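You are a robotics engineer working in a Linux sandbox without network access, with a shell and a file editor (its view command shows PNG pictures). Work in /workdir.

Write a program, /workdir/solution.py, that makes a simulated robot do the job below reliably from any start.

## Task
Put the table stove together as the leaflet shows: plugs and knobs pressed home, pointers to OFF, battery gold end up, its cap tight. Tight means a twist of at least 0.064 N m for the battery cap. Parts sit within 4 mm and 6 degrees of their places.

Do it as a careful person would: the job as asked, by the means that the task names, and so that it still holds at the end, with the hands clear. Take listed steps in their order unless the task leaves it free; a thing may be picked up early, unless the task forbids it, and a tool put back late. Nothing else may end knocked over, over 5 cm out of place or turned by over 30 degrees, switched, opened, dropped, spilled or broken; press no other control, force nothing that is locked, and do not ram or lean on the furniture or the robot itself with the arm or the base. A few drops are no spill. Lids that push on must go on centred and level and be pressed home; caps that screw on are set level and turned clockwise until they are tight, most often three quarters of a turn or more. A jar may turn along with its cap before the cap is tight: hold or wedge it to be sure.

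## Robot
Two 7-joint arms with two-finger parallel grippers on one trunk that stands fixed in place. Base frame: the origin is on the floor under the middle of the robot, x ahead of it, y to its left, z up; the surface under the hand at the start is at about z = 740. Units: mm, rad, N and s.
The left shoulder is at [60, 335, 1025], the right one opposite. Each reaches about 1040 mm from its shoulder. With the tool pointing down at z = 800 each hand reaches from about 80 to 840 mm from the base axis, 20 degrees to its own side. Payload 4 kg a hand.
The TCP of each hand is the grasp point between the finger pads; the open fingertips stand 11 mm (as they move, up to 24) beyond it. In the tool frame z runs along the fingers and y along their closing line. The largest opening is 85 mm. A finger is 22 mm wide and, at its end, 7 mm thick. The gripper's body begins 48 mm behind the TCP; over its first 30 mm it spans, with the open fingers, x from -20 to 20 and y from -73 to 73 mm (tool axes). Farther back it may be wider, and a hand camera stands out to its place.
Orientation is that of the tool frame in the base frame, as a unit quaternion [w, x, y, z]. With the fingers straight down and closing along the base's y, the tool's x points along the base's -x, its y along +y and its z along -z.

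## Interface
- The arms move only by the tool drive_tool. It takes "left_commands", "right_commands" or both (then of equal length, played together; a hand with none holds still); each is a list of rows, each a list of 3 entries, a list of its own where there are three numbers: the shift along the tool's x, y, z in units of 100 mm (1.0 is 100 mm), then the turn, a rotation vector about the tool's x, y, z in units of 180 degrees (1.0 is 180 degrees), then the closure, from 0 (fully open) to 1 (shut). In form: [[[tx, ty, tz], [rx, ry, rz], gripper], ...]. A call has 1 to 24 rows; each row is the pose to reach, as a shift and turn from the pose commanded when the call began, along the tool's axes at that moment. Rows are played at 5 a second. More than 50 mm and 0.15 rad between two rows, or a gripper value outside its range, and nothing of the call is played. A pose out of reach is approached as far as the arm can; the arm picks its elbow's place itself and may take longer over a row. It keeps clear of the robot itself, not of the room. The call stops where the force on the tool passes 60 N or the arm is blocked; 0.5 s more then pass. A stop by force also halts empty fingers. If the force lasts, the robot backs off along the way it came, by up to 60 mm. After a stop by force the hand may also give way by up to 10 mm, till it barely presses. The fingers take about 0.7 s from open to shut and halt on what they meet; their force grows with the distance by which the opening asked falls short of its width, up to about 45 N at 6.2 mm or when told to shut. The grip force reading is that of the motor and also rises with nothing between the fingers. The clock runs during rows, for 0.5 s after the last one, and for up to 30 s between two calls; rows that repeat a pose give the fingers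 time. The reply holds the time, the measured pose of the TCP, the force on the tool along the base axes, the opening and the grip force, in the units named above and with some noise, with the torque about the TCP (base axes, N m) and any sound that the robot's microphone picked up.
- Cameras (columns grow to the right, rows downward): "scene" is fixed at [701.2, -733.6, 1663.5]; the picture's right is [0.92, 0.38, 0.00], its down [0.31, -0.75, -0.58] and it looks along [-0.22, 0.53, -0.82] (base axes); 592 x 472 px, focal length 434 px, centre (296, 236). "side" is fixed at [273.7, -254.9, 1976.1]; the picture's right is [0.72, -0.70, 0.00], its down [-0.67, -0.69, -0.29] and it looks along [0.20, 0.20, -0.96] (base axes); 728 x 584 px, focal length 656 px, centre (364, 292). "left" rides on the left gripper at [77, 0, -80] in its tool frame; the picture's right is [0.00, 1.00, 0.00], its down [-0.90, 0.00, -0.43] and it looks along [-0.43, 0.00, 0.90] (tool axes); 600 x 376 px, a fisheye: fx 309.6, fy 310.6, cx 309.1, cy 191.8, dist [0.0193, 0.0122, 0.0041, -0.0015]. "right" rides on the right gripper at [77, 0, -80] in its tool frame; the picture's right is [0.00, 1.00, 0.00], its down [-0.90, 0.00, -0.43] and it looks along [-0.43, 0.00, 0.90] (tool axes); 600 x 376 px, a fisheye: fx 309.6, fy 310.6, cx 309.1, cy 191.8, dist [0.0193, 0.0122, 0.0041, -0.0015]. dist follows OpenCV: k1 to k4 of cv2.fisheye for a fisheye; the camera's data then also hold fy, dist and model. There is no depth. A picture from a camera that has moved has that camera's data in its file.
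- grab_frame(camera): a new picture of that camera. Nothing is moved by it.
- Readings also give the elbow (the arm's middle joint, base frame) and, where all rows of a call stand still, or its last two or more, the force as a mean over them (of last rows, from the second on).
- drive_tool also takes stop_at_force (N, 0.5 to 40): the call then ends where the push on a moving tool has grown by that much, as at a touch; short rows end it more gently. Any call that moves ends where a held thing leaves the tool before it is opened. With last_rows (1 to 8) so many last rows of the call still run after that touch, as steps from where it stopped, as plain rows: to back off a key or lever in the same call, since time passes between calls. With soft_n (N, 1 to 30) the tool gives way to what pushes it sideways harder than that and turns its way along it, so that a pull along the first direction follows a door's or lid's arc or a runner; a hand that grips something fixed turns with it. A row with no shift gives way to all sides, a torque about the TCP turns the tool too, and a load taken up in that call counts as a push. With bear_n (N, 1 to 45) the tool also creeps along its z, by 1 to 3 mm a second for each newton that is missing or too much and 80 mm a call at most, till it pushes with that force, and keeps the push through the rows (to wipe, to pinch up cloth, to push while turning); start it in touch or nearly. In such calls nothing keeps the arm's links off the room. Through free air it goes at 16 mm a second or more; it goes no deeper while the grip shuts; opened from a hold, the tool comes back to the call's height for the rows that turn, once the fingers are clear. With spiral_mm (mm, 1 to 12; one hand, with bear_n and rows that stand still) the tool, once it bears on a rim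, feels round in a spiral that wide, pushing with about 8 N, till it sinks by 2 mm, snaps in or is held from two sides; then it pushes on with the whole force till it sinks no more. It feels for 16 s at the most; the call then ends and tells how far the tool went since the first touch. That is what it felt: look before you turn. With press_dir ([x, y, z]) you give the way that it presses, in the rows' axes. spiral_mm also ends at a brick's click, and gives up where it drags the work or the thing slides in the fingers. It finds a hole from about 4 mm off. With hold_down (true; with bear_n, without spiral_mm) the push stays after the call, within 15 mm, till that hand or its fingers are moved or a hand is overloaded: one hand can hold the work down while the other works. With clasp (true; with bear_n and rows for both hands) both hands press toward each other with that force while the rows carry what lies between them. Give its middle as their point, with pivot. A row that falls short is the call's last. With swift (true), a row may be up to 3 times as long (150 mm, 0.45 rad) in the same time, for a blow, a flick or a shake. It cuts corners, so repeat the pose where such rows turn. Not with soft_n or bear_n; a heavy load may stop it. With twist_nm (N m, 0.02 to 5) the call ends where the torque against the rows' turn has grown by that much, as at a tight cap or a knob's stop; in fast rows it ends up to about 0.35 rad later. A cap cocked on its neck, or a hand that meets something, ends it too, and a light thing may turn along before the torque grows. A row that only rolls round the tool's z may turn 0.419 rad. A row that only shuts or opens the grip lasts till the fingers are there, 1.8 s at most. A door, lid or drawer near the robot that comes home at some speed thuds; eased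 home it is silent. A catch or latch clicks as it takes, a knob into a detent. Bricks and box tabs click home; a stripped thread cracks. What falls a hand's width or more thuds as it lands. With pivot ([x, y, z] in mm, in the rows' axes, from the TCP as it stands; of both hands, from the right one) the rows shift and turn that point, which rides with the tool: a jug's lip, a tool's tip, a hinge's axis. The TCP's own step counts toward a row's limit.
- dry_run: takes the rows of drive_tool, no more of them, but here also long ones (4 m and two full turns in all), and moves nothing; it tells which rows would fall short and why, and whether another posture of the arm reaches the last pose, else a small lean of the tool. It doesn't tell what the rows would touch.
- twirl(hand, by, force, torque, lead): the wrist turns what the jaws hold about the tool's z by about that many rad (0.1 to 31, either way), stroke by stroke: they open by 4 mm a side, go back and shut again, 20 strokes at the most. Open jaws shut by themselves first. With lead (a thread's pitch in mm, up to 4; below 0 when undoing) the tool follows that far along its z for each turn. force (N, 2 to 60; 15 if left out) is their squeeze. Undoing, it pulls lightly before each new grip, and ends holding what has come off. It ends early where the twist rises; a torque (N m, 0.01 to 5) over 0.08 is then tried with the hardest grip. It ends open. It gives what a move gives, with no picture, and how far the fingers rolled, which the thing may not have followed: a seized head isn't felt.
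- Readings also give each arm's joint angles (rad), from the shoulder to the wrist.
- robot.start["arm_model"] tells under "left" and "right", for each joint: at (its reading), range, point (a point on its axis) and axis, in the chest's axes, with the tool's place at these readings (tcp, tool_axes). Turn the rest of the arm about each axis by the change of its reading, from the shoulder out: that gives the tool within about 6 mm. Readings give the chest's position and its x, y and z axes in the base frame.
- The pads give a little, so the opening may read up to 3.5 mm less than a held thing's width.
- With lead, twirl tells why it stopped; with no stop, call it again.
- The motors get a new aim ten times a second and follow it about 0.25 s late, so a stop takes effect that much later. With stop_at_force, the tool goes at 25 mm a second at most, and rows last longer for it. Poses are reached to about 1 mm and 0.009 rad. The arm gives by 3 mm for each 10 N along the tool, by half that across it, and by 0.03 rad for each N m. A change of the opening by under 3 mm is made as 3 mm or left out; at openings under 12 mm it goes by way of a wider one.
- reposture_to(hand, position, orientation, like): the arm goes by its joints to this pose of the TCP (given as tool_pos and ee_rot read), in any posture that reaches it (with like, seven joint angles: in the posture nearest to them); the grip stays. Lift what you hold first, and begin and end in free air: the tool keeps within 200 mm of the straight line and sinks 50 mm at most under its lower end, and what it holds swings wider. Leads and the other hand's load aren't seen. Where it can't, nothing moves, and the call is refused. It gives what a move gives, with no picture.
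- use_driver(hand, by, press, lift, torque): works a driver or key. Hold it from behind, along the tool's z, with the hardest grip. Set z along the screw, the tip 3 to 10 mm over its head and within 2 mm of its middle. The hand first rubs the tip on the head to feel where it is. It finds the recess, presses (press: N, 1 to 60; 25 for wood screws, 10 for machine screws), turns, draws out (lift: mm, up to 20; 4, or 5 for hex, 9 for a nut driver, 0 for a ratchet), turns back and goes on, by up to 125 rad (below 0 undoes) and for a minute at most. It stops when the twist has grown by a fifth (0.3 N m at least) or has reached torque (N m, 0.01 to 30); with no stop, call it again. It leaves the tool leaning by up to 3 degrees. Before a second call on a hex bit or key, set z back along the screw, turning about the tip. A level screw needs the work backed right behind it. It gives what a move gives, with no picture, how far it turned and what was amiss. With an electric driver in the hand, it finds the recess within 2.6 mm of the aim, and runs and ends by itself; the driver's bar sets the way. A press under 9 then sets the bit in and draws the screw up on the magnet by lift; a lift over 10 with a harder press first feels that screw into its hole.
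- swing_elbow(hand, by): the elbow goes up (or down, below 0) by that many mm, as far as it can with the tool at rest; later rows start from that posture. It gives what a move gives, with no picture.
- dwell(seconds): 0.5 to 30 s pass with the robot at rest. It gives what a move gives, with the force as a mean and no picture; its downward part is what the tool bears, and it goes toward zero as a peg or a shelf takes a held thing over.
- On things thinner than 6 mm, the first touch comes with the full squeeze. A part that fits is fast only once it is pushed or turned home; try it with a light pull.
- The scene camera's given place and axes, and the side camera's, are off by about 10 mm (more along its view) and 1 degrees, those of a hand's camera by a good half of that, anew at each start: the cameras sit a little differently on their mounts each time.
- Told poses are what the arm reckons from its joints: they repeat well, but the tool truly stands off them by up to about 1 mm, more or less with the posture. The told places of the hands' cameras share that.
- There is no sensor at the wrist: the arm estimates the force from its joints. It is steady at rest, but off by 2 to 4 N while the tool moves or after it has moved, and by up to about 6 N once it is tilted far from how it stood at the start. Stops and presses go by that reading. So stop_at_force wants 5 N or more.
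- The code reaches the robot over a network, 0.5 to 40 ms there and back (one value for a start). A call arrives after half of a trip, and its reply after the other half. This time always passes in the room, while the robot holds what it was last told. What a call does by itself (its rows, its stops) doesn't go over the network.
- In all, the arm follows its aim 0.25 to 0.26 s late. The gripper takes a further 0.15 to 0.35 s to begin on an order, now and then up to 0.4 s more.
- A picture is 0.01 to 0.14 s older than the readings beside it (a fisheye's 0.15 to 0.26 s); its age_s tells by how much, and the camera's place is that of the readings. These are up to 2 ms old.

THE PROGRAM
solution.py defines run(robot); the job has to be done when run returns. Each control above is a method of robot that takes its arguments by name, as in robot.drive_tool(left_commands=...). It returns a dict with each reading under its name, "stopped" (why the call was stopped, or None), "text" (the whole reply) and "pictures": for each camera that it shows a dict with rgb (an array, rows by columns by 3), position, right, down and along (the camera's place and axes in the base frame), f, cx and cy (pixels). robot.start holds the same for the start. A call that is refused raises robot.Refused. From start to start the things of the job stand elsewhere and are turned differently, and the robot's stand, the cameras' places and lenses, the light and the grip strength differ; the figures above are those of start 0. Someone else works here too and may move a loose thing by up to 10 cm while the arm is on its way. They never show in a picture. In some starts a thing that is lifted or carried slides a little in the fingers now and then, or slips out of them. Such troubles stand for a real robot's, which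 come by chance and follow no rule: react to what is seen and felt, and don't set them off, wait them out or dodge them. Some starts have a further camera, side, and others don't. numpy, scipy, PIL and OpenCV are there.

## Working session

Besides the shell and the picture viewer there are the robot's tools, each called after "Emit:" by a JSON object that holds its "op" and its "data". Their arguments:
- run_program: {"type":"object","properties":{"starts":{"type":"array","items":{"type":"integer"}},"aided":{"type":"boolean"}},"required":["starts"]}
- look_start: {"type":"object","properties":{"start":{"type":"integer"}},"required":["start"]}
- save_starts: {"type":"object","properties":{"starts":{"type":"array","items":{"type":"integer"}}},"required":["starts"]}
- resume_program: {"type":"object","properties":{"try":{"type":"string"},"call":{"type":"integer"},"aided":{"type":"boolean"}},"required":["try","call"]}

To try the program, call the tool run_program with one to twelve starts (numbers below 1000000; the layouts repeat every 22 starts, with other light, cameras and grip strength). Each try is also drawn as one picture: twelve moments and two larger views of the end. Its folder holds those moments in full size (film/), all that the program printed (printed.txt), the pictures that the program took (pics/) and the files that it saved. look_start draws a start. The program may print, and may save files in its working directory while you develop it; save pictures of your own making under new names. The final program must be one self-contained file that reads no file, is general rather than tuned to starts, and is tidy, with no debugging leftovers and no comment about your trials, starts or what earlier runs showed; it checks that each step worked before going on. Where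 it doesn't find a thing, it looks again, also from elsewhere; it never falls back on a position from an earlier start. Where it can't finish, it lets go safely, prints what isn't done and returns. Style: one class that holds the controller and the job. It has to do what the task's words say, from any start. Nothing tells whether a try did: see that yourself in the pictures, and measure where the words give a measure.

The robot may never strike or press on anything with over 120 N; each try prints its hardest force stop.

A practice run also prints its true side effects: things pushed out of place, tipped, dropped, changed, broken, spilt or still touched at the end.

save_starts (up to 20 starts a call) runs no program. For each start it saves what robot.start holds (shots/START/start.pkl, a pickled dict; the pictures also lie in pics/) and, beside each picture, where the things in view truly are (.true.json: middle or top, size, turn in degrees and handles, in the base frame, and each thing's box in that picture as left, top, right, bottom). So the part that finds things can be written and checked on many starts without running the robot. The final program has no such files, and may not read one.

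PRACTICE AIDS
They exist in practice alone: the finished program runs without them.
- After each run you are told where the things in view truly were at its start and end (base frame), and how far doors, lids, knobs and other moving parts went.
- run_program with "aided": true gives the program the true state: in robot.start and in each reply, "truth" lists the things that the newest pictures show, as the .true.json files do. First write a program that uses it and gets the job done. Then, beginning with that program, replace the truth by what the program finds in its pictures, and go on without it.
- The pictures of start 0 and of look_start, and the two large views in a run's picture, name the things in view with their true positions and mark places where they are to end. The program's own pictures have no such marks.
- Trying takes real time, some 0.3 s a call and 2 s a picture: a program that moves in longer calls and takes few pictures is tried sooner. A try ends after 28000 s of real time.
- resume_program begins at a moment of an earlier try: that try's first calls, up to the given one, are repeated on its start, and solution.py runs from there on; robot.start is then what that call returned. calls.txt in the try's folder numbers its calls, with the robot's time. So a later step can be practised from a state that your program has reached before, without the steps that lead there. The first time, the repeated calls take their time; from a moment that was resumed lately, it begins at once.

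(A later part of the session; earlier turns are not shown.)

```bash
cd /workdir; cat src/f_fallen.py
```

```text
# ---------------------------------------------------------------- parts that have fallen
# A fallen part is a set of cylinders (radius, z0, z1) on one axis; a negative radius is a hole.
# Guesses of how it lies are rows of six: the middle of its first cylinder, and its axis.

DICE = np.random.default_rng(0)


def body(tone, cylinders, marks=(), mark_tone=ANY, leans=(), clear=0.2):
    """marks: further cylinders or end rims that tell its ends apart; without any it is taken to be right side up.
    leans: tilts at which it can rest, other than on an end or on its side.
    clear: the step in tone that counts as a clear edge of it."""
    return Record(tone=tone, cylinders=cylinders, marks=list(marks), mark_tone=mark_tone, clear=clear,
                  middle=np.mean(cylinders[0][1:]), rests=[0, np.pi, np.pi / 2, *leans] if marks else [0])


BODIES = {
    "throat": body(GREY, [(19, 0, 28)], [(19, 28, 28), (15.6, 28, 28), (9.8, 16, 16), (19, 0, 0), (9.8, 0, 0)]),
    "spark plug": body(PALE, [(4, 0, 44)], [(0.9, 45.5, 49.5), (4, 44, 44), (4, 0, 0)], clear=0.09),
    "drip tray": body(ANY, [(75, 13, 13), (71, 13, 13), (-50, 0, 1)], clear=0.1),
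    "big head": body(WARM, [(35, 11.5, 23)], [(14.5, 0, 0), (11, 23, 23)]),
    "small head": body(WARM, [(27, 11.5, 23)], [(14.5, 0, 0), (11, 23, 23)]),
    "big cap": body(BLACK, [(34, 6.3, 13)], [(10, 0, 0), (5.8, 13, 13)]),
    "small cap": body(BLACK, [(26, 6.3, 13)], [(10, 0, 0)]),
    "simmer cap": body(WARM, [(14, 10, 18)], [(5, 0, 0), (14, 10, 10), (14, 18, 18)], leans=[0.75]),
    "pan rest": body(DARK, [(84, 0, 7), (-77, 0, 7)]),
    "chrome ring": body(GREY, [(22, 1, 6), (-11.5, 0, 7)], [(21, 7, 7), (11.5, 7, 7), (23, 0, 0), (11.5, 0, 0)]),
    "knob": body(BLACK, [(18, 0, 12)], [(3.2, 0, 0), (18, 0, 0), (18, 12, 12), (6, 22, 28)], leans=[2.2]),
    "battery": body(WARM, [(7, 0, 49)], [(7, 0, 36)], RED),
    "battery cap": body(BLACK, [(15, 0, 16)], [(12, 0, 0)]),
}


def silhouette(view, feet, axes, radius, z0, z1):
    """For a cylinder on each of many axes: points round its silhouette, and steps of a pixel out of it.
    The second half of the points lies opposite the first."""
    rays = feet + axes * (z0 + z1) / 2 - view.place
    across = unit(np.cross(axes, rays))
    along = unit(np.cross(rays, across))
    frontal = (axes * unit(rays)).sum(-1, keepdims=True)
    heights = np.linspace(z0, z1, int((z1 - z0) / min(radius ** 2 / 3, 5)) + 2)[1:-1]
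    half = np.r_[np.arange(0.5, 8) * np.pi / 8, 0 * heights]
    angles, z = np.r_[half, half + np.pi][:, None], np.r_[[z1] * 8, heights, [z0] * 8, heights][:, None]
    spokes = np.cos(angles) * across + np.sin(angles) * np.sign(frontal) * np.cross(axes, across)
    outward = unit(np.cos(angles) * (np.abs(frontal) + 0.01) * across + np.sin(angles) * along)
    return feet + z * axes + radius * spokes, outward * np.linalg.norm(rays, axis=-1, keepdims=True) / view.focal[0]


def edge_rise(view, guesses, shape, cylinder, tone, gap):
    """How clearly (up to 1) the picture changes across each guess's silhouette of a cylinder, and not along it,
    within gap pixels to either side; and which of these points are in sight."""
    axes = guesses[:, None, 3:]
    points, outward = silhouette(view, guesses[:, None, :3] - shape.middle * axes, axes, *cylinder)
    pixels = project(view, points)
    out = gap * unit(project(view, points + outward) - pixels)
    across, along = [np.log((sample(view.colour, pixels - to) + 1) / (sample(view.colour, pixels + to) + 1)) @ TONES
                     for to in (out, out[..., ::-1] * [1, -1])]
    sizes = np.linalg.norm(np.array([across, along]) * np.float32([1.5, 2, 2]), axis=-1)
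    rise = np.tanh(np.maximum(sizes[0] - sizes[1], 0) / shape.clear)
    if any(tone):                                       # the stove's top can outshine a grey or pale part
        slack = 0.07 + 2 * (tone in (GREY, PALE) and sample(view.cover, pixels) > TOP - 3)
        rise *= 0.4 + 0.6 * np.tanh(3 * (across @ tone + slack) / (sizes[0] + 0.1))
    seen = in_sight(view, points, pixels)
    opposite = np.roll(np.where(seen, rise, 1), rise.shape[1] // 2, 1)
    return np.minimum(rise, opposite + 0.25), seen


def contrast(views, shape, guesses, gap, close=True):
    """How well the views bear out each guess's silhouette. Seen close, steel may mirror any tone."""
    tone = ANY if close and shape.tone == GREY else shape.tone
    rises, seen = map(np.hstack, zip(*[edge_rise(view, guesses, shape, cylinder, tone, gap)
                                       for view in views for cylinder in shape.cylinders]))
    return (rises * seen).sum(1) / np.maximum(seen.sum(1), 0.6 * seen.shape[1])


def mark_evidence(view, shape, guesses, gap):
    """How far the marks speak for each guess; a rim counts, for or against, only where its end faces the camera."""
    toward, evidence = (unit(view.place - guesses[:, :3]) * guesses[:, 3:]).sum(1), 0.0
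    for radius, z0, z1 in shape.marks:
        rise, seen = edge_rise(view, guesses, shape, (radius, z0, z1), shape.mark_tone, gap + 0.3)
        shown = np.clip(np.sign(z0 - shape.middle) * toward / 0.3, 0, 1) if z0 == z1 else 1
        evidence = evidence + shown * ((rise - 0.3) * seen).mean(1)
    return 0.4 * evidence


def body_points(shape, guesses):
    """Points on a part's cylinders and axis, for each guess."""
    axes = guesses[:, None, 3:]
    across = unit(np.cross(axes, UP + [1e-3, 0, 0]))
    spokes = np.cos(ALL_ROUND[::2, None]) * across + np.sin(ALL_ROUND[::2, None]) * np.cross(axes, across)
    rims = [radius * spokes + (z - shape.middle) * axes for radius, *ends in shape.cylinders + shape.marks for z in set(ends)]
    radius, z0, z1 = shape.cylinders[0]
    keel = np.linspace(z0 - shape.middle, z1 - shape.middle, 9)[:, None] * axes + radius * np.cross(axes, across)
    return guesses[:, None, :3] + np.hstack(rims + [keel])


def sunk(heights, points):
    return depths(heights, points).max(-1)


def implausibility(bounds, shape, guesses):
    """A cost for guesses that lie inside known things, rest on nothing or stand on a thin edge."""
    points, (radius, z0, z1) = body_points(shape, guesses), shape.cylinders[0]
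    on_edge = (z1 - z0 < radius / 3) & (np.abs(guesses[:, 5]) < 0.3)
    return np.clip(np.maximum(sunk(bounds[0], points), -sunk(bounds[1], points)) - 2, 0, 10) / 40 + 0.2 * on_edge


def guess_pose(views, name, bounds, place, spread=26, tilt=None, earlier=()):
    """The guess round a place, resting at that tilt if one is given, that agrees best with the views, and how well.
    bounds: the least and the most that the height of known things may be.
    earlier: views from before the fall, for a wide and rough search; what they show as well counts for little."""
    shape, close = BODIES[name], not earlier
    count = 24000 if close and tilt is None else 8000
    axes = unit(DICE.normal(size=(count, 3)) * DICE.choice([[0, 0, 1], [1, 1, 0], [1, 1, 0], [1, 1, 1]], count))
    guesses = np.c_[place[:2] + DICE.uniform(-spread, spread, (count, 2)), np.resize([TABLE, TOP + 99], count), axes]
    if not shape.marks:
        guesses[:, 3:] = unit(axes + 1.2 * UP)
    guesses[:, 2] += sunk(bounds[0], body_points(shape, guesses))
    guesses[:, 2] += np.clip(sunk(bounds[1], body_points(shape, guesses)), 0, 20) * DICE.uniform(-1, 1, count).clip(0)
    size = np.repeat([1, max(KINDS[name].radius, KINDS[name].height / 2)], 3)
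    for shift in np.geomspace(4, 0.5, 8):
        if tilt is not None:
            guesses[:, 3:] = np.sin(tilt) * level(heading(guesses[:, 3:].T)) + np.cos(tilt) * UP
            guesses[:, 2] += sunk(bounds[0], body_points(shape, guesses))
        gap = 0.7 + 0.6 * shift
        scores = contrast(views, shape, guesses, gap, close) - implausibility(bounds, shape, guesses)
        if close:
            scores += np.mean([mark_evidence(view, shape, guesses, gap) for view in views], 0)
        else:
            scores -= 0.6 * contrast(earlier, shape, guesses, gap, close)
        best = guesses[np.argsort(-scores)[:int(8 * shift)]]
        guesses = np.vstack([best, DICE.choice(best, count // 20) + shift * DICE.normal(size=(count // 20, 6)) / size / 2])
        guesses[:, 3:] = unit(guesses[:, 3:])
    return best[0], scores.max()


def tiles(region, size):
    """The middles and half widths of squares, so many cells wide, that cover a region."""
    middles = np.s_[size // 2::size, size // 2::size]
    wanted = cv2.dilate(region.astype(np.uint8), np.ones((int(0.8 * size),) * 2))[middles] > 0
    return [(middle, CELL * (size / 2 + 1)) for middle in GRID[middles][wanted]]


def likely_places(views, earlier, name, bounds, table, near):
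    """Places where a fallen part may be, the likeliest first; near is where it was last, if that is known."""
    found = []
    for tile, spread in tiles(table & (bounds[1] < TOP), 50) + tiles(table & (bounds[1] >= TOP), 25):
        now, then = [clearest(some, name, np.r_[tile[:2], min(bounds[1][cells(tile)], TOP + 40), 0], 3, 0.15) for some in (views, earlier)]
        guess, score = guess_pose(now, name, bounds, tile, spread, earlier=then)
        doubt = 0 if near is None else min(np.hypot(*(guess[:2] - near[:2])) / 1500, 0.25)
        if score > 0.2 and table[cells(guess)]:
            found.append((doubt - score, guess[:3]))
    places = []
    for _, place in sorted(found, key=lambda entry: entry[0]):
        if all(np.hypot(*(place - other)[:2]) > 25 for other in places):
            places.append(place)
    return places[:6]


def best_shift(view, shape, guess):
    """Each view is a little off by itself: the shift of a guess that suits it best, and the merit there."""
    shifts = np.c_[box_points(*[np.linspace(-2.4, 2.4, 17)] * 2, [0]), np.zeros((17 * 17, 3))]
    merits = contrast([view], shape, guess + shifts, 1) + mark_evidence(view, shape, guess + shifts, 1)
    return np.r_[shifts[np.argmax(merits), :2], merits.max()]


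def make_out(views, name, bounds, place):
    """How a fallen part lies near that place: its foot and axes, and how well the views agree.
    A free fit competes with the ways in which the part can rest, and a level or free one with its reverse."""
    shape, results = BODIES[name], []
    for tilt in shape.rests + [None] * (4 if place[2] > TOP else 1):
        guess, _ = guess_pose(views, name, bounds, place, tilt=tilt)
        for way in [np.sign(guess[5])] if not shape.marks else (1, -1) if tilt in (None, np.pi / 2) else [1]:
            option = np.r_[guess[:3], way * guess[3:]][None]
            *shift, score = np.mean([best_shift(view, shape, option) for view in views], 0)
            option[:, :2] += shift
            results.append((score - 0.1 * (tilt is None) - implausibility(bounds, shape, option)[0], option[0]))
    score, guess = max(results, key=lambda result: result[0])
    foot = guess[:3] - shape.middle * guess[3:]
    axes = Rotation.from_euler("ZY", [heading(guess[3:]), np.arccos(guess[5])]).as_matrix()
    if KINDS[name].period and guess[5] > 0.5:
        own_views = [changed(view, place=(view.place - foot) @ axes, axes=view.axes @ axes, cover=view.cover - foot[2])
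                     for view in views]
        axes = axes @ about_z(examine(own_views, name, np.zeros(4))[0][3])
    return Record(name=name, foot=foot, axes=axes, middle=guess[:3], pose=np.r_[foot, heading(axes[:, 0])],
                  upright=guess[5] > 0.99, score=score)


def round_grip(name, height, pitch):
    """A grip across a part's first cylinder, at that height on it."""
    width = 2 * BODIES[name].cylinders[0][0]
    return Record(lean=(pitch, 0), width=width,
                  offset=height * UP + (10 - fingertip(width)) * tool_axes((0, pitch, 0))[:, 2])


def rescue_grips(name):
    """Grips on a fallen part, each with the grip as it is when the part is set down, and whether it is handed over.
    A grip that neither stands it up nor suits a handover still brings it to where there is more room."""
    if KINDS[name].hole:
        yield from ((grip, grip, False) for grip in grips(name))
        return
    length, middle = KINDS[name].height, BODIES[name].middle
    holds = [(height, 0) for height in (11, 17, 27, 37)] if length > 40 else [(middle, 0), (middle - 8, 4)]
    for (height, cost), pitch in product(holds, wrap(ALL_ROUND)):
        grip, stands = round_grip(name, height, pitch), -0.6 < pitch < 0.8
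        handed = height < 20 and abs(pitch) > 1.5 and not -2.5 < pitch < -2
        grip.cost = cost + (abs(pitch) if stands else 3 if handed else 8)
        yield grip, grip if stands else round_grip(name, 36, wrap(pitch - 0.1, np.pi / 2) + 0.1), handed
    if name in ("throat", "spark plug", "battery"):     # from end to end
        along = tool_axes((0, 0, np.pi / 2))[:, 2]
        grip = Record(lean=(0, np.pi / 2), width=length, offset=length / 2 * UP + (7 - fingertip(length)) * along, cost=9)
        yield grip, Record(lean=(0, 0), width=length, offset=40 * UP), False


def way_out(heights, points, away, closing):
    """Two shifts in the plane of the jaws that bring these points out from under what overhangs them, and a cost."""
    options = []
    for straight, slant in product((8, 2), (0, 0.6, -0.6, 1.2, -1.2)):
        bend = straight * away
        end = bend + 20 * (np.cos(slant) * away + np.sin(slant) * np.cross(away, closing))
        touches = (depths(heights, points + np.linspace(bend, end, 4)[:3, None]) > 1).sum()
        touches += (depths(heights[..., 1], points + end) > 1).sum()
        options.append((min(np.sqrt(touches), 8) + abs(slant) + 1 / straight, bend, end))
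    return min(options, key=lambda option: option[0])


def plan_rescue(part, heights, missed):
    """The hand and pose that take a fallen part with the most room, and the way out from there.
    The hand is raised where that clears it of what the part lies on. missed: plans that came to nothing."""
    layers, best = with_margins(heights), Record(cost=np.inf)
    load = body_points(BODIES[part.name], np.r_[part.middle, part.axes[:, 2]][None])[0]
    for (grip, down, handed), play in product(rescue_grips(part.name), (12, 6)):
        points = hand_points(grip.width + play)
        for bearing in bearings(part.name, 0)[0] if KINDS[part.name].hole else ALL_ROUND:
            tcp, turn = stance(grip, np.zeros(3), bearing)
            tcp, axes = part.foot + part.axes @ tcp, part.axes @ tool_axes(turn)
            if axes[2, 2] > -0.66:
                continue
            closing, turn = part.axes @ level(bearing + np.pi / 2) if KINDS[part.name].hole else axes[:, 1], turn_of(axes)
            away = unit(UP - closing[2] * closing)
            lacks = np.maximum([shortfall(layer, points, tcp, turn) for layer in layers], 0)
            lift = lacks[0] if lacks[0] < 9 + 4 * abs(axes[2, 0]) else None
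            cost = grip.cost + 3 * np.hypot(*turn[1:]) + lacks @ [0.3, 0.04, 0.02] + 10 * (lift is None) - play / 4
            tcp += away * (max(TABLE - (points @ axes[2]).min() - tcp[2], 0) if lift is None else lift)
            cost += 4 * sum(np.allclose(tcp, plan.tcp, atol=6) and np.allclose(turn, plan.turn, atol=0.4) for plan in missed)
            cost, hand = min((cost + strain(hand, tcp, turn), hand) for hand in SIDE)
            if cost < best.cost:
                trouble, *way = way_out(heights, np.vstack([points @ axes.T + tcp, load]), away, closing)
                if cost + trouble < best.cost:
                    best = Record(cost=cost + trouble, hand=hand, tcp=tcp, turn=turn, way=tcp + way,
                                  grip=grip, down=down, handed=handed, opening=grip.width + play)
    return best


def meeting(giver, pitch):
    """The turns at which two hands meet with crossed jaws, the second along the axis of the part that the
    first holds at that pitch."""
    ahead, inward = level(0.0), level(-SIDE[giver] * np.pi / 2)
    both, camera = (-UP, ahead) if pitch > -2.3 else (ahead, UP)
    c, s = np.cos(pitch / 2), abs(np.sin(pitch / 2))
    hands = (np.sign(pitch) * (c * inward - s * both), c * both + s * inward), (camera, c * both - s * inward)
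    return [turn_of(np.c_[x, np.cross(z, x), z]) for x, z in hands]


def free_spot(hand, name, heights, table):
    """The place on the table with the most room for a part, in easy reach of a hand."""
    room = CELL * cv2.distanceTransform((table & (heights == TABLE)).astype(np.uint8), cv2.DIST_L2, 5)
    reach = np.linalg.norm((GRID - SHOULDER[hand])[..., :2], axis=-1)
    handy = (np.abs(reach - 490) < 160) & (GRID[..., 0] > 300) & (SIDE[hand] * GRID[..., 1] > -100)
    merit = (np.minimum(room, KINDS[name].radius + 70) - 0.02 * np.abs(reach - 490)) * handy
    return np.r_[peaks(merit, 1, 0)[0], TABLE]
```

```bash
cd /workdir; cat src/g_ctrl.py src/h_rescue.py
```

```text
# ---------------------------------------------------------------- the robot at work

# Poses of the left hand (x, y, z, heading, lean); the right hand's are their mirror images.
PARK = (330, 580, 1070, -1.57, 0.0)
SURVEY = [(380, 480, 1040, -1.57, 0.25), (680, 480, 1030, -1.57, 0.25), (700, 130, 1020, -0.5, 0.4),
          (520, 110, 1000, 0.9, 0.3), (560, 110, 990, -2.7, 0.25), (370, 150, 1040, -1.57, 0.25)]
NO_SHIFT = (0, 0, 0, 0, 0)
MEETING = np.array([540.0, 0.0, 990.0])  # where one hand gives a part to the other


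class StoveFitter:
    def __init__(self, robot):
        self.robot, self.reading = robot, robot.start
        self.arms = {hand: Record(opening=85.0) for hand in SIDE}
        for self.hand in SIDE:
            self.take_stock()
        self.levers, self.mounts = {}, {hand: np.zeros(6) for hand in SIDE}
        self.first_views = self.table_tones = self.stove = self.table = self.ground = None
        self.things, self.slots, self.fallen, self.missed = [], PLUGS_IN_BLOCK, set(), []
        self.held, self.snapped = None, False

    # ------------------------------------------------------------ moving the working hand

    @property
    def arm(self):
        return self.arms[self.hand]

    def read(self, name):
        return np.array(self.reading[f"{self.hand}_{name}"], float)

    def measured_axes(self):
        return Rotation.from_quat(np.roll(self.read("ee_rot"), -1)).as_matrix()

    def take_stock(self):
        """Takes the measured pose for the commanded one, which rows are counted from."""
        arm = self.arm
        arm.tcp, arm.axes = self.read("tool_pos"), self.measured_axes()
        arm.fixes, arm.turn_fixes = np.ones(3), 1
        arm.turn = turn_of(arm.axes)
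        joint = -SIDE[self.hand] * self.read("joint angles")[6]
        arm.twist = joint + wrap(arm.turn[0] - heading(wrist_from_shoulder(self.hand, arm.tcp, arm.turn)) - joint)

    def is_at(self, tcp, turn, turned=0.06):
        return np.linalg.norm(self.read("tool_pos") - tcp) < 5 and np.allclose(self.arm.axes, tool_axes(turn), atol=turned)

    def drive(self, rows, **options):
        closure = float(np.clip(1 - self.arm.opening / 85, 0, 1))
        rows = [[(shift / 100).tolist(), (spin / np.pi).tolist(), closure] for shift, spin in rows]
        self.reading = self.robot.drive_tool(**{f"{self.hand}_commands": rows}, **options)
        sounds = self.reading["text"].partition("heard:")[2]
        self.snapped = self.snapped or "snap" in sounds or "click" in sounds

    def stay(self, count, **options):
        self.drive([np.zeros((2, 3))] * count, **options)

    def jaws_to(self, opening):
        self.arm.opening = opening
        self.stay(2)
        return float(self.read("gripper_width"))

    def follow(self, poses, **options):
        """Plays poses (TCP, turn, twist) and keeps track of the commanded pose."""
        arm = self.arm
        for chunk in (poses[i:i + 24] for i in range(0, len(poses), 24)):
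            self.drive([((tcp - arm.tcp) @ arm.axes, Rotation.from_matrix(arm.axes.T @ tool_axes(turn)).as_rotvec())
                        for tcp, turn, _ in chunk], **options)
            arm.tcp, arm.turn, arm.twist = chunk[-1]
            arm.axes, error = tool_axes(arm.turn), self.read("tool_pos") - arm.tcp
            if "out of reach" in self.reading["text"]:
                self.take_stock()
                if not self.is_at(*chunk[-1][:2], turned=0.012):
                    return
            elif self.reading["stopped"] and options and np.hypot(*error[:2]) < 3:
                arm.tcp, arm.fixes[2] = arm.tcp + error * UP, 0
            elif self.reading["stopped"]:
                self.take_stock()
            elif np.linalg.norm(self.read("force")) < 5 and not options:
                if np.linalg.norm(error[arm.fixes > 0]) > 3:
                    arm.fixes, arm.turn_fixes = np.zeros(3), 0
                arm.fixes, arm.turn_fixes = np.minimum(arm.fixes + 1, 6), min(arm.turn_fixes + 1, 20)
                spin = Rotation.from_matrix(arm.axes.T @ self.measured_axes()).as_rotvec()
                arm.tcp = arm.tcp + error / arm.fixes
                arm.axes = arm.axes @ Rotation.from_rotvec(spin / arm.turn_fixes).as_matrix()
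            if self.reading["stopped"]:
                return

    def path(self, stops, stride):
        """Poses along straight lines through stops (TCP, turn); the wrist turns the way round that it can."""
        poses = [(self.arm.tcp, self.arm.turn, self.arm.twist)]
        for tcp, turn in stops:
            tcp0, turn0, twist0 = poses[-1]
            toward0, toward = [heading(wrist_from_shoulder(self.hand, *pose)) for pose in ((tcp0, turn0), (tcp, turn))]
            twist, change = wrap(turn[0] - toward), turn - turn0
            if abs(wrap(change[0])) < 0.01:
                twist = twist0 + wrap(twist - twist0)
            change[0] = twist - twist0 + wrap(toward - toward0)
            change[0] += wrap(turn[0] - turn0[0] - change[0])
            count = int(max(np.linalg.norm(tcp - tcp0) / stride, np.linalg.norm(change) / 0.125)) + 1
            poses += [(tcp0 + (tcp - tcp0) * share, turn0 + change * share, twist0 + (twist - twist0) * share)
                      for share in np.r_[np.arange(1, count + 1) / count, 1]]
        return poses[1:]

    def move(self, *stops, stride=40, settle=0):
        poses = self.path(stops, stride)
        self.follow(poses + poses[-1:] * settle)
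        if self.reading["stopped"]:
            raise RuntimeError(f"the {self.hand} hand was stopped: {self.reading['stopped']}")

    def rise(self, by, stride=15):
        self.move((self.arm.tcp + by * UP, self.arm.turn), stride=stride)

    def lower(self, tcp, stride=2.5, force=6):
        """Goes straight down to a place, or to a touch; tells how far above the place the hand then is."""
        self.follow(self.path([(tcp, self.arm.turn)], stride), stop_at_force=force)
        return self.read("tool_pos")[2] - tcp[2]

    def reach_down(self, tcp):
        """The same where the way should be free. The force reading is rough, so a touch has to be felt twice."""
        short = self.lower(tcp, stride=5, force=8)
        return self.lower(tcp, force=8) if short > 3 else short

    def tallest(self):
        return max([thing.pose[2] + KINDS[thing.name].height for thing in self.things if thing.mounted] + [TOP + 40])

    def travel(self, tcp, turn):
        """Goes to a pose with the hand and its load over everything on the table, and comes to rest."""
        safe, here = self.tallest() + 15 + (self.held.grip.offset[2] if self.held else 25), self.arm.tcp
        stops = [(np.r_[here[:2], safe], self.arm.turn)] if here[2] < safe - 3 else []
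        if tcp[2] < safe - 3:
            stops.append((np.r_[tcp[:2], safe], turn))
        self.move(*stops, (tcp, turn), settle=2)

    def go_to_post(self, post):
        x, y, z, bearing, lean = post
        self.travel(np.array([x, y * SIDE[self.hand], z], float), np.array([bearing * SIDE[self.hand], lean, 0]))

    def unwind(self):
        """Brings the arm back if its shoulder or wrist has gone over, where their joints soon run out."""
        joints = self.read("joint angles")
        if min(joints[[1, 5]]) < 0 or max(np.abs(joints[[0, 4]])) > 2.3:
            self.go_to_post(PARK)
            with suppress(self.robot.Refused):
                self.reading = self.robot.reposture_to(hand=self.hand, position=self.read("tool_pos").tolist(),
                                                       orientation=[0, 0.5 ** 0.5, -SIDE[self.hand] * 0.5 ** 0.5, 0],
                                                       like=[0.0, 0.5, 0.0, 1.5, 0.0, 1.2, 2.3])
            self.take_stock()

    def use(self, hand):
        """Only one hand is over the table at a time."""
        if hand != self.hand:
            self.go_to_post(PARK)
            self.hand = hand
        self.unwind()

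    # ------------------------------------------------------------ looking

    def picture(self):
        picture = self.robot.grab_frame(camera=self.hand)["pictures"][self.hand]
        tcp = self.read("tool_pos")
        lever = self.levers.setdefault(self.hand, camera_axes(picture) @ (picture["position"] - tcp))
        return make_view(picture, self.hand, tcp, self.measured_axes(), float(self.read("gripper_width")), lever)

    def corrected(self, view):
        return mask_fingers(mounted(view, self.mounts[view.hand]))

    def without_stove(self, view):
        return masked(view, [placed(slab(*zip(-STOVE_HALF, STOVE_HALF), (TABLE - TOP, 0), 65), self.stove)])

    def heights(self, *left_out):
        return height_map(self.ground, self.stove, [thing for thing in self.things
                                                    if not any(thing is other for other in left_out)])

    def clear_height(self, tcp, turn):
        """The TCP's height at which the hand is over all that is known on the table, and over any loose part."""
        heights = np.maximum(with_margins(self.heights())[-1], TOP)
        return min(tcp[2] + shortfall(heights, hand_points(self.arm.opening), tcp, turn) + 10, PARK[2])

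    def look_at(self, target, turn, distance):
        """A view of a point from about that far, with the hand clear of everything."""
        axes = tool_axes(turn)
        places = [target - axes @ (CAMERA + [-slant * far, 0, far])
                  for far in np.linspace(distance, 150, 4) for slant in (0.22, 0.35, 0.5, 0.7)]
        tcp = next((place for place in places if strain(self.hand, place, turn) < np.inf), places[0])
        tcp[2] = max(tcp[2], self.clear_height(tcp, turn))
        if np.hypot(*(tcp - self.arm.tcp)[:2]) < 90 and tcp[2] > self.arm.tcp[2] and np.allclose(axes, self.arm.axes, atol=0.1):
            self.move((np.r_[self.arm.tcp[:2], tcp[2]], turn), (tcp, turn), stride=25, settle=2)
        else:
            self.travel(tcp, turn)
        return self.corrected(self.picture())

    def tour(self, shift):
        """Views of the whole table from both hands."""
        views = []
        for hand in sorted(SIDE, key=lambda name: name != self.hand):
            self.use(hand)
            self.arm.opening = 85
            for post in SURVEY:
                self.go_to_post(np.add(post, shift))
                views.append(self.picture())
        return views

    def on_stove(self, place):
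        return np.r_[placed(place, self.stove), self.stove[3]]

    def stove_is_at(self, pose):
        """Moves the stove, and all that is mounted on it, in the robot's picture of the table."""
        for thing in self.things:
            if thing.mounted:
                place = (thing.pose - self.stove)[:3] @ about_z(self.stove[3])
                thing.pose = np.r_[placed(place, pose), pose[3]]
        self.stove = pose

    def survey(self):
        self.use("left")
        for shift in NO_SHIFT, (-30, 30, 40, 0.3, 0):
            views = self.tour(shift)
            self.table_tones = {hand: table_tone([view for view in views if view.hand == hand]) for hand in SIDE}
            grey = mosaic(views, TOP, self.table_tones)["grey"]
            stove, score = find_rectangle(grey, STOVE_HALF, TOP, np.arange(-0.45, 0.46, 0.03))
            if score > 0.35:
                break
        else:
            raise RuntimeError("the stove was not found")
        self.mounts, self.stove = calibrate(views, stove)
        self.things = [thing_at(name, self.on_stove([x, y, 0]), mounted=True) for name, x, y in FITTINGS]
        views = self.first_views = [self.corrected(view) for view in views]
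        grey = mosaic([self.without_stove(view) for view in views], TABLE, self.table_tones)["grey"]
        table = table_top(grey)
        self.ground = np.maximum(leaflet_heights(grey, self.stove), wall_heights(table))
        self.table = table & (self.ground == TABLE)
        self.take_in(views)

    def missing(self, besides=()):
        needed = Counter(["block"] + [step.name for step in LEAFLET])
        return list((needed - Counter(thing.name for thing in self.things) - Counter(besides)).elements())

    def take_in(self, views):
        """Adds the missing things that these views show on the table, but none that may lie any way up."""
        allowed = self.table & ~near_stove(self.stove, 5)
        loose = [thing for thing in self.things if not thing.mounted]
        names = [name for name in self.missing(self.fallen) if KINDS[name].look]
        self.things += find_things([self.without_stove(view) for view in views], self.table_tones, names, loose, allowed)
        self.fill_block()

    def fill_block(self):
        """Places the plugs that are still in the block by the block's pose."""
        self.things = [thing for thing in self.things if not thing.slot]
        self.things += [thing_at("spark plug", np.r_[placed(slot, block.pose), 0.0], slot=slot)
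                        for block in self.loose("block") for slot in self.slots]

    def out_of_block(self, part):
        self.slots, part.slot = [slot for slot in self.slots if slot != part.slot], None

    def loose(self, name):
        return [thing for thing in self.things if thing.name == name and not thing.mounted]

    def on_table(self):
        return [thing for thing in self.things if KINDS[thing.name].look and thing.pose[2] < TABLE + 3]

    def mounted_at(self, seat, name):
        return min((thing for thing in self.things if thing.name == name and thing.mounted),
                   key=lambda thing: np.hypot(*(thing.pose - seat)[:2]))

    def forget(self, *gone):
        self.things = [thing for thing in self.things if not any(thing is other for other in gone)]
        self.fill_block()

    def review(self, shift=NO_SHIFT):
        """Looks over the table, forgets the things that have gone from their places and takes in the missing ones."""
        views = [self.corrected(view) for view in self.tour(shift)]
        bare = [self.without_stove(view) for view in views]
        for thing in self.on_table():
            pose, score = examine(bare, thing.name, thing.pose)
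            if score < 0.5 or np.hypot(*(pose - thing.pose)[:2]) > 6:
                self.forget(thing)
        self.take_in(views)
        return views

    def search(self, name, near):
        """Looks for a thing from above where it was last, then over the whole table."""
        wanted = "block" if name == "spark plug" and self.slots else name
        if near is not None:
            self.take_in([self.look_at(np.r_[near[:2], TABLE], self.arm.turn, 380)])
        for shift in NO_SHIFT, (-30, 40, -30, 0.3, 0):
            if wanted in self.missing():
                views = self.review(shift)
                if wanted == name and name in self.missing():
                    self.rescue(name, views, near)
            if self.loose(name):
                return
            self.forget(*self.on_table())               # it may have been taken for something else
        raise LookupError(f"no {name} was found")

    # ------------------------------------------------------------ getting a fallen part back

    def look_round(self, target, far):
        """Views of a place from three sides, as far as these can be reached."""
        heights, points, options = np.maximum(with_margins(self.heights())[-1], TOP), hand_points(85), []
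        sights = far * np.array([[-0.1, 0.55, 1], [-0.75, 0, 1], [-0.1, -0.55, 1]]) + CAMERA
        for turn in box_points(ALL_ROUND, [-0.2, 0, 0.2, 0.45, 0.7], [0]):
            posts = target - sights @ tool_axes(turn).T
            lifts = np.maximum([shortfall(heights, points, tcp, turn) + 10 for tcp in posts], 0)
            posts[:, 2] += lifts
            for hand in SIDE:
                costs = np.minimum([strain(hand, tcp, turn) for tcp in posts] + (lifts / 60) ** 2, 9)
                options.append((costs.sum() + 4 * abs(turn[1] - 0.2) + (hand != self.hand), hand, turn, posts[costs < 9]))
        _, hand, turn, posts = min(options, key=lambda option: option[0])
        self.use(hand)
        self.arm.opening, views = 85, []
        for tcp in posts:
            self.travel(tcp, turn)
            views.append(self.corrected(self.picture()))
        return views

    def for_fallen(self, views, name):
        """The views with the stove and all known things hiding what is lower, and without this part's twin."""
        twins = [solid for thing in self.things if thing.name == name for solid in hulls(name, thing.pose)]
        solids = [solid for thing in self.things for solid in hulls(thing.name, thing.pose)]
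        solids += [placed(box_points([x, x + 65], [y, y + 46], [0]), self.stove)
                   for x, y in product(*map(np.arange, -STOVE_HALF, STOVE_HALF, (65, 46)))]
        return [masked(covered(view, solids), twins) for view in views]

    def storeys(self):
        """A height map with a layer of its own for what is below the eaves."""
        whole = self.heights()
        below = self.heights(*[thing for thing in self.things if thing.pose[2] > TOP + 10 or thing.name == "pan rest"])
        return np.dstack([np.where(whole > EAVES, below, whole), whole])

    def bounds(self):
        least = self.storeys()
        for block in self.loose("block"):
            holes = placed(PLUGS_IN_BLOCK, block.pose)
            least[cells(holes)] = holes[:, 2:]
        return cv2.erode(least, np.ones((7, 7))), self.heights()

    def look_closely(self, name, places):
        """How a part lies at the first of these places that clearly shows it, else at the likeliest; or None."""
        best = none = Record(score=0.55)
        for place in places:
            views = self.for_fallen(self.look_round(place, max(140, 2.6 * KINDS[name].radius)), name)
            if len(views) > 1:
                best = max(best, make_out(views, name, self.bounds(), place), key=lambda part: part.score)
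            if best.score > 0.68:
                break
        return None if best is none else best

    def stands_free(self, part):
        return (part.upright and part.foot[2] < TOP - 20
                and plan_grip(part, part.pose, [self.heights()], self.hand).cost < BLOCKED)

    def rescue(self, name, views, near):
        """Looks for a part that may lie any way up, and stands it up in the open if it has to."""
        self.fallen.add(name)
        now, then = self.for_fallen(views, name), self.for_fallen(self.first_views, name)
        part = self.look_closely(name, likely_places(now, then, name, self.bounds(), self.table, near))
        for _ in range(4):
            if not part or self.stands_free(part):
                break
            part = self.look_closely(name, [self.stand_up(part)])
        if part and part.upright:
            self.fallen.remove(name)
            slots = [slot for block in self.loose("block") for slot in PLUGS_IN_BLOCK
                     if name == "spark plug" and np.linalg.norm(placed(slot, block.pose) - part.foot) < 6]
            self.slots = list(dict.fromkeys(slots + self.slots))
            self.fill_block()
            if not slots:
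                self.things.insert(0, thing_at(name, part.pose))

    def stand_up(self, part):
        """Takes a fallen part and sets it down on a free spot, right side up if it can; tells where it then is."""
        plan = plan_rescue(part, self.storeys(), self.missed)
        if plan.cost == np.inf:
            raise RuntimeError(f"the fallen {part.name} is out of reach")
        self.use(plan.hand)
        self.arm.opening, (bend, above) = plan.opening, plan.way
        self.travel(np.r_[above[:2], max(above[2] + 30, self.clear_height(above, plan.turn))], plan.turn)
        if self.reach_down(above) < 3 and self.reach_down(bend) < 3:
            self.reach_down(plan.tcp - UP)
        if not self.is_at(plan.tcp, plan.turn) or abs(self.jaws_to(0) - plan.grip.width) > 3:
            self.missed.append(plan)
            self.jaws_to(plan.opening)
            self.move(*[(tcp, plan.turn) for tcp in (self.arm.tcp, *plan.way) if tcp[2] >= self.arm.tcp[2]], stride=8)
            self.free_hand()
            return part.middle
        self.bound_for_table(part.name, plan.down)
        self.move((bend, plan.turn), (above, plan.turn), stride=4)
        self.rise(self.tallest() - TABLE)
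        if plan.handed:
            self.hand_over(part.name, plan.grip)
        spot = self.held.part.pose[:3]
        self.free_hand()
        return spot + BODIES[part.name].middle * UP

    def bound_for_table(self, name, grip):
        """Notes that the working hand holds a part that is to be set down on a free spot."""
        heights = self.heights()
        spot, points = free_spot(self.hand, name, heights, self.table), hand_points(grip.width + 9)
        _, grip.take = best_stance(self.hand, grip, spot, ALL_ROUND, with_margins(heights), points)
        self.held = Record(part=thing_at(name, np.r_[spot, 0]), grip=grip)

    def hand_over(self, name, grip):
        """The other hand takes the held part by its top, if it can, and is then the working hand."""
        def way_in(tcp, turn):
            return [(tcp + [0, 190 * SIDE[self.hand], 0], turn * [1, 0, 0]), (tcp - 70 * tool_axes(turn)[:, 2], turn)]

        giver, taker = sorted(SIDE, key=lambda hand: hand != self.hand)
        giving, taking = meeting(giver, grip.lean[0])
        by_top, opening, taken = round_grip(name, BODIES[name].cylinders[0][2] - 2, 0), min(grip.width + 16, 85), False
        self.move(*way_in(MEETING, giving), (MEETING, giving), settle=3)
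        if not self.is_at(MEETING, giving):
            return
        tcp = self.read("tool_pos") + self.measured_axes() @ tool_axes((0, *grip.lean)).T @ (by_top.offset - grip.offset)
        try:
            self.hand = taker
            self.unwind()
            self.arm.opening = opening
            self.move(*way_in(tcp, taking), settle=3)
            if self.is_at(*way_in(tcp, taking)[1]):
                self.lower(tcp, stride=5, force=10)
                taken = self.is_at(tcp, taking) and abs(self.jaws_to(0) - grip.width) < 3
        finally:
            self.hand = giver if taken else taker
            self.jaws_to(opening)
            self.move(*way_in(self.arm.tcp, self.arm.turn)[::-1], stride=25)
            self.go_to_post(PARK)
            self.hand = taker if taken else giver
        if taken:
            self.bound_for_table(name, by_top)
        self.move(way_in(self.arm.tcp, self.arm.turn)[0])
```

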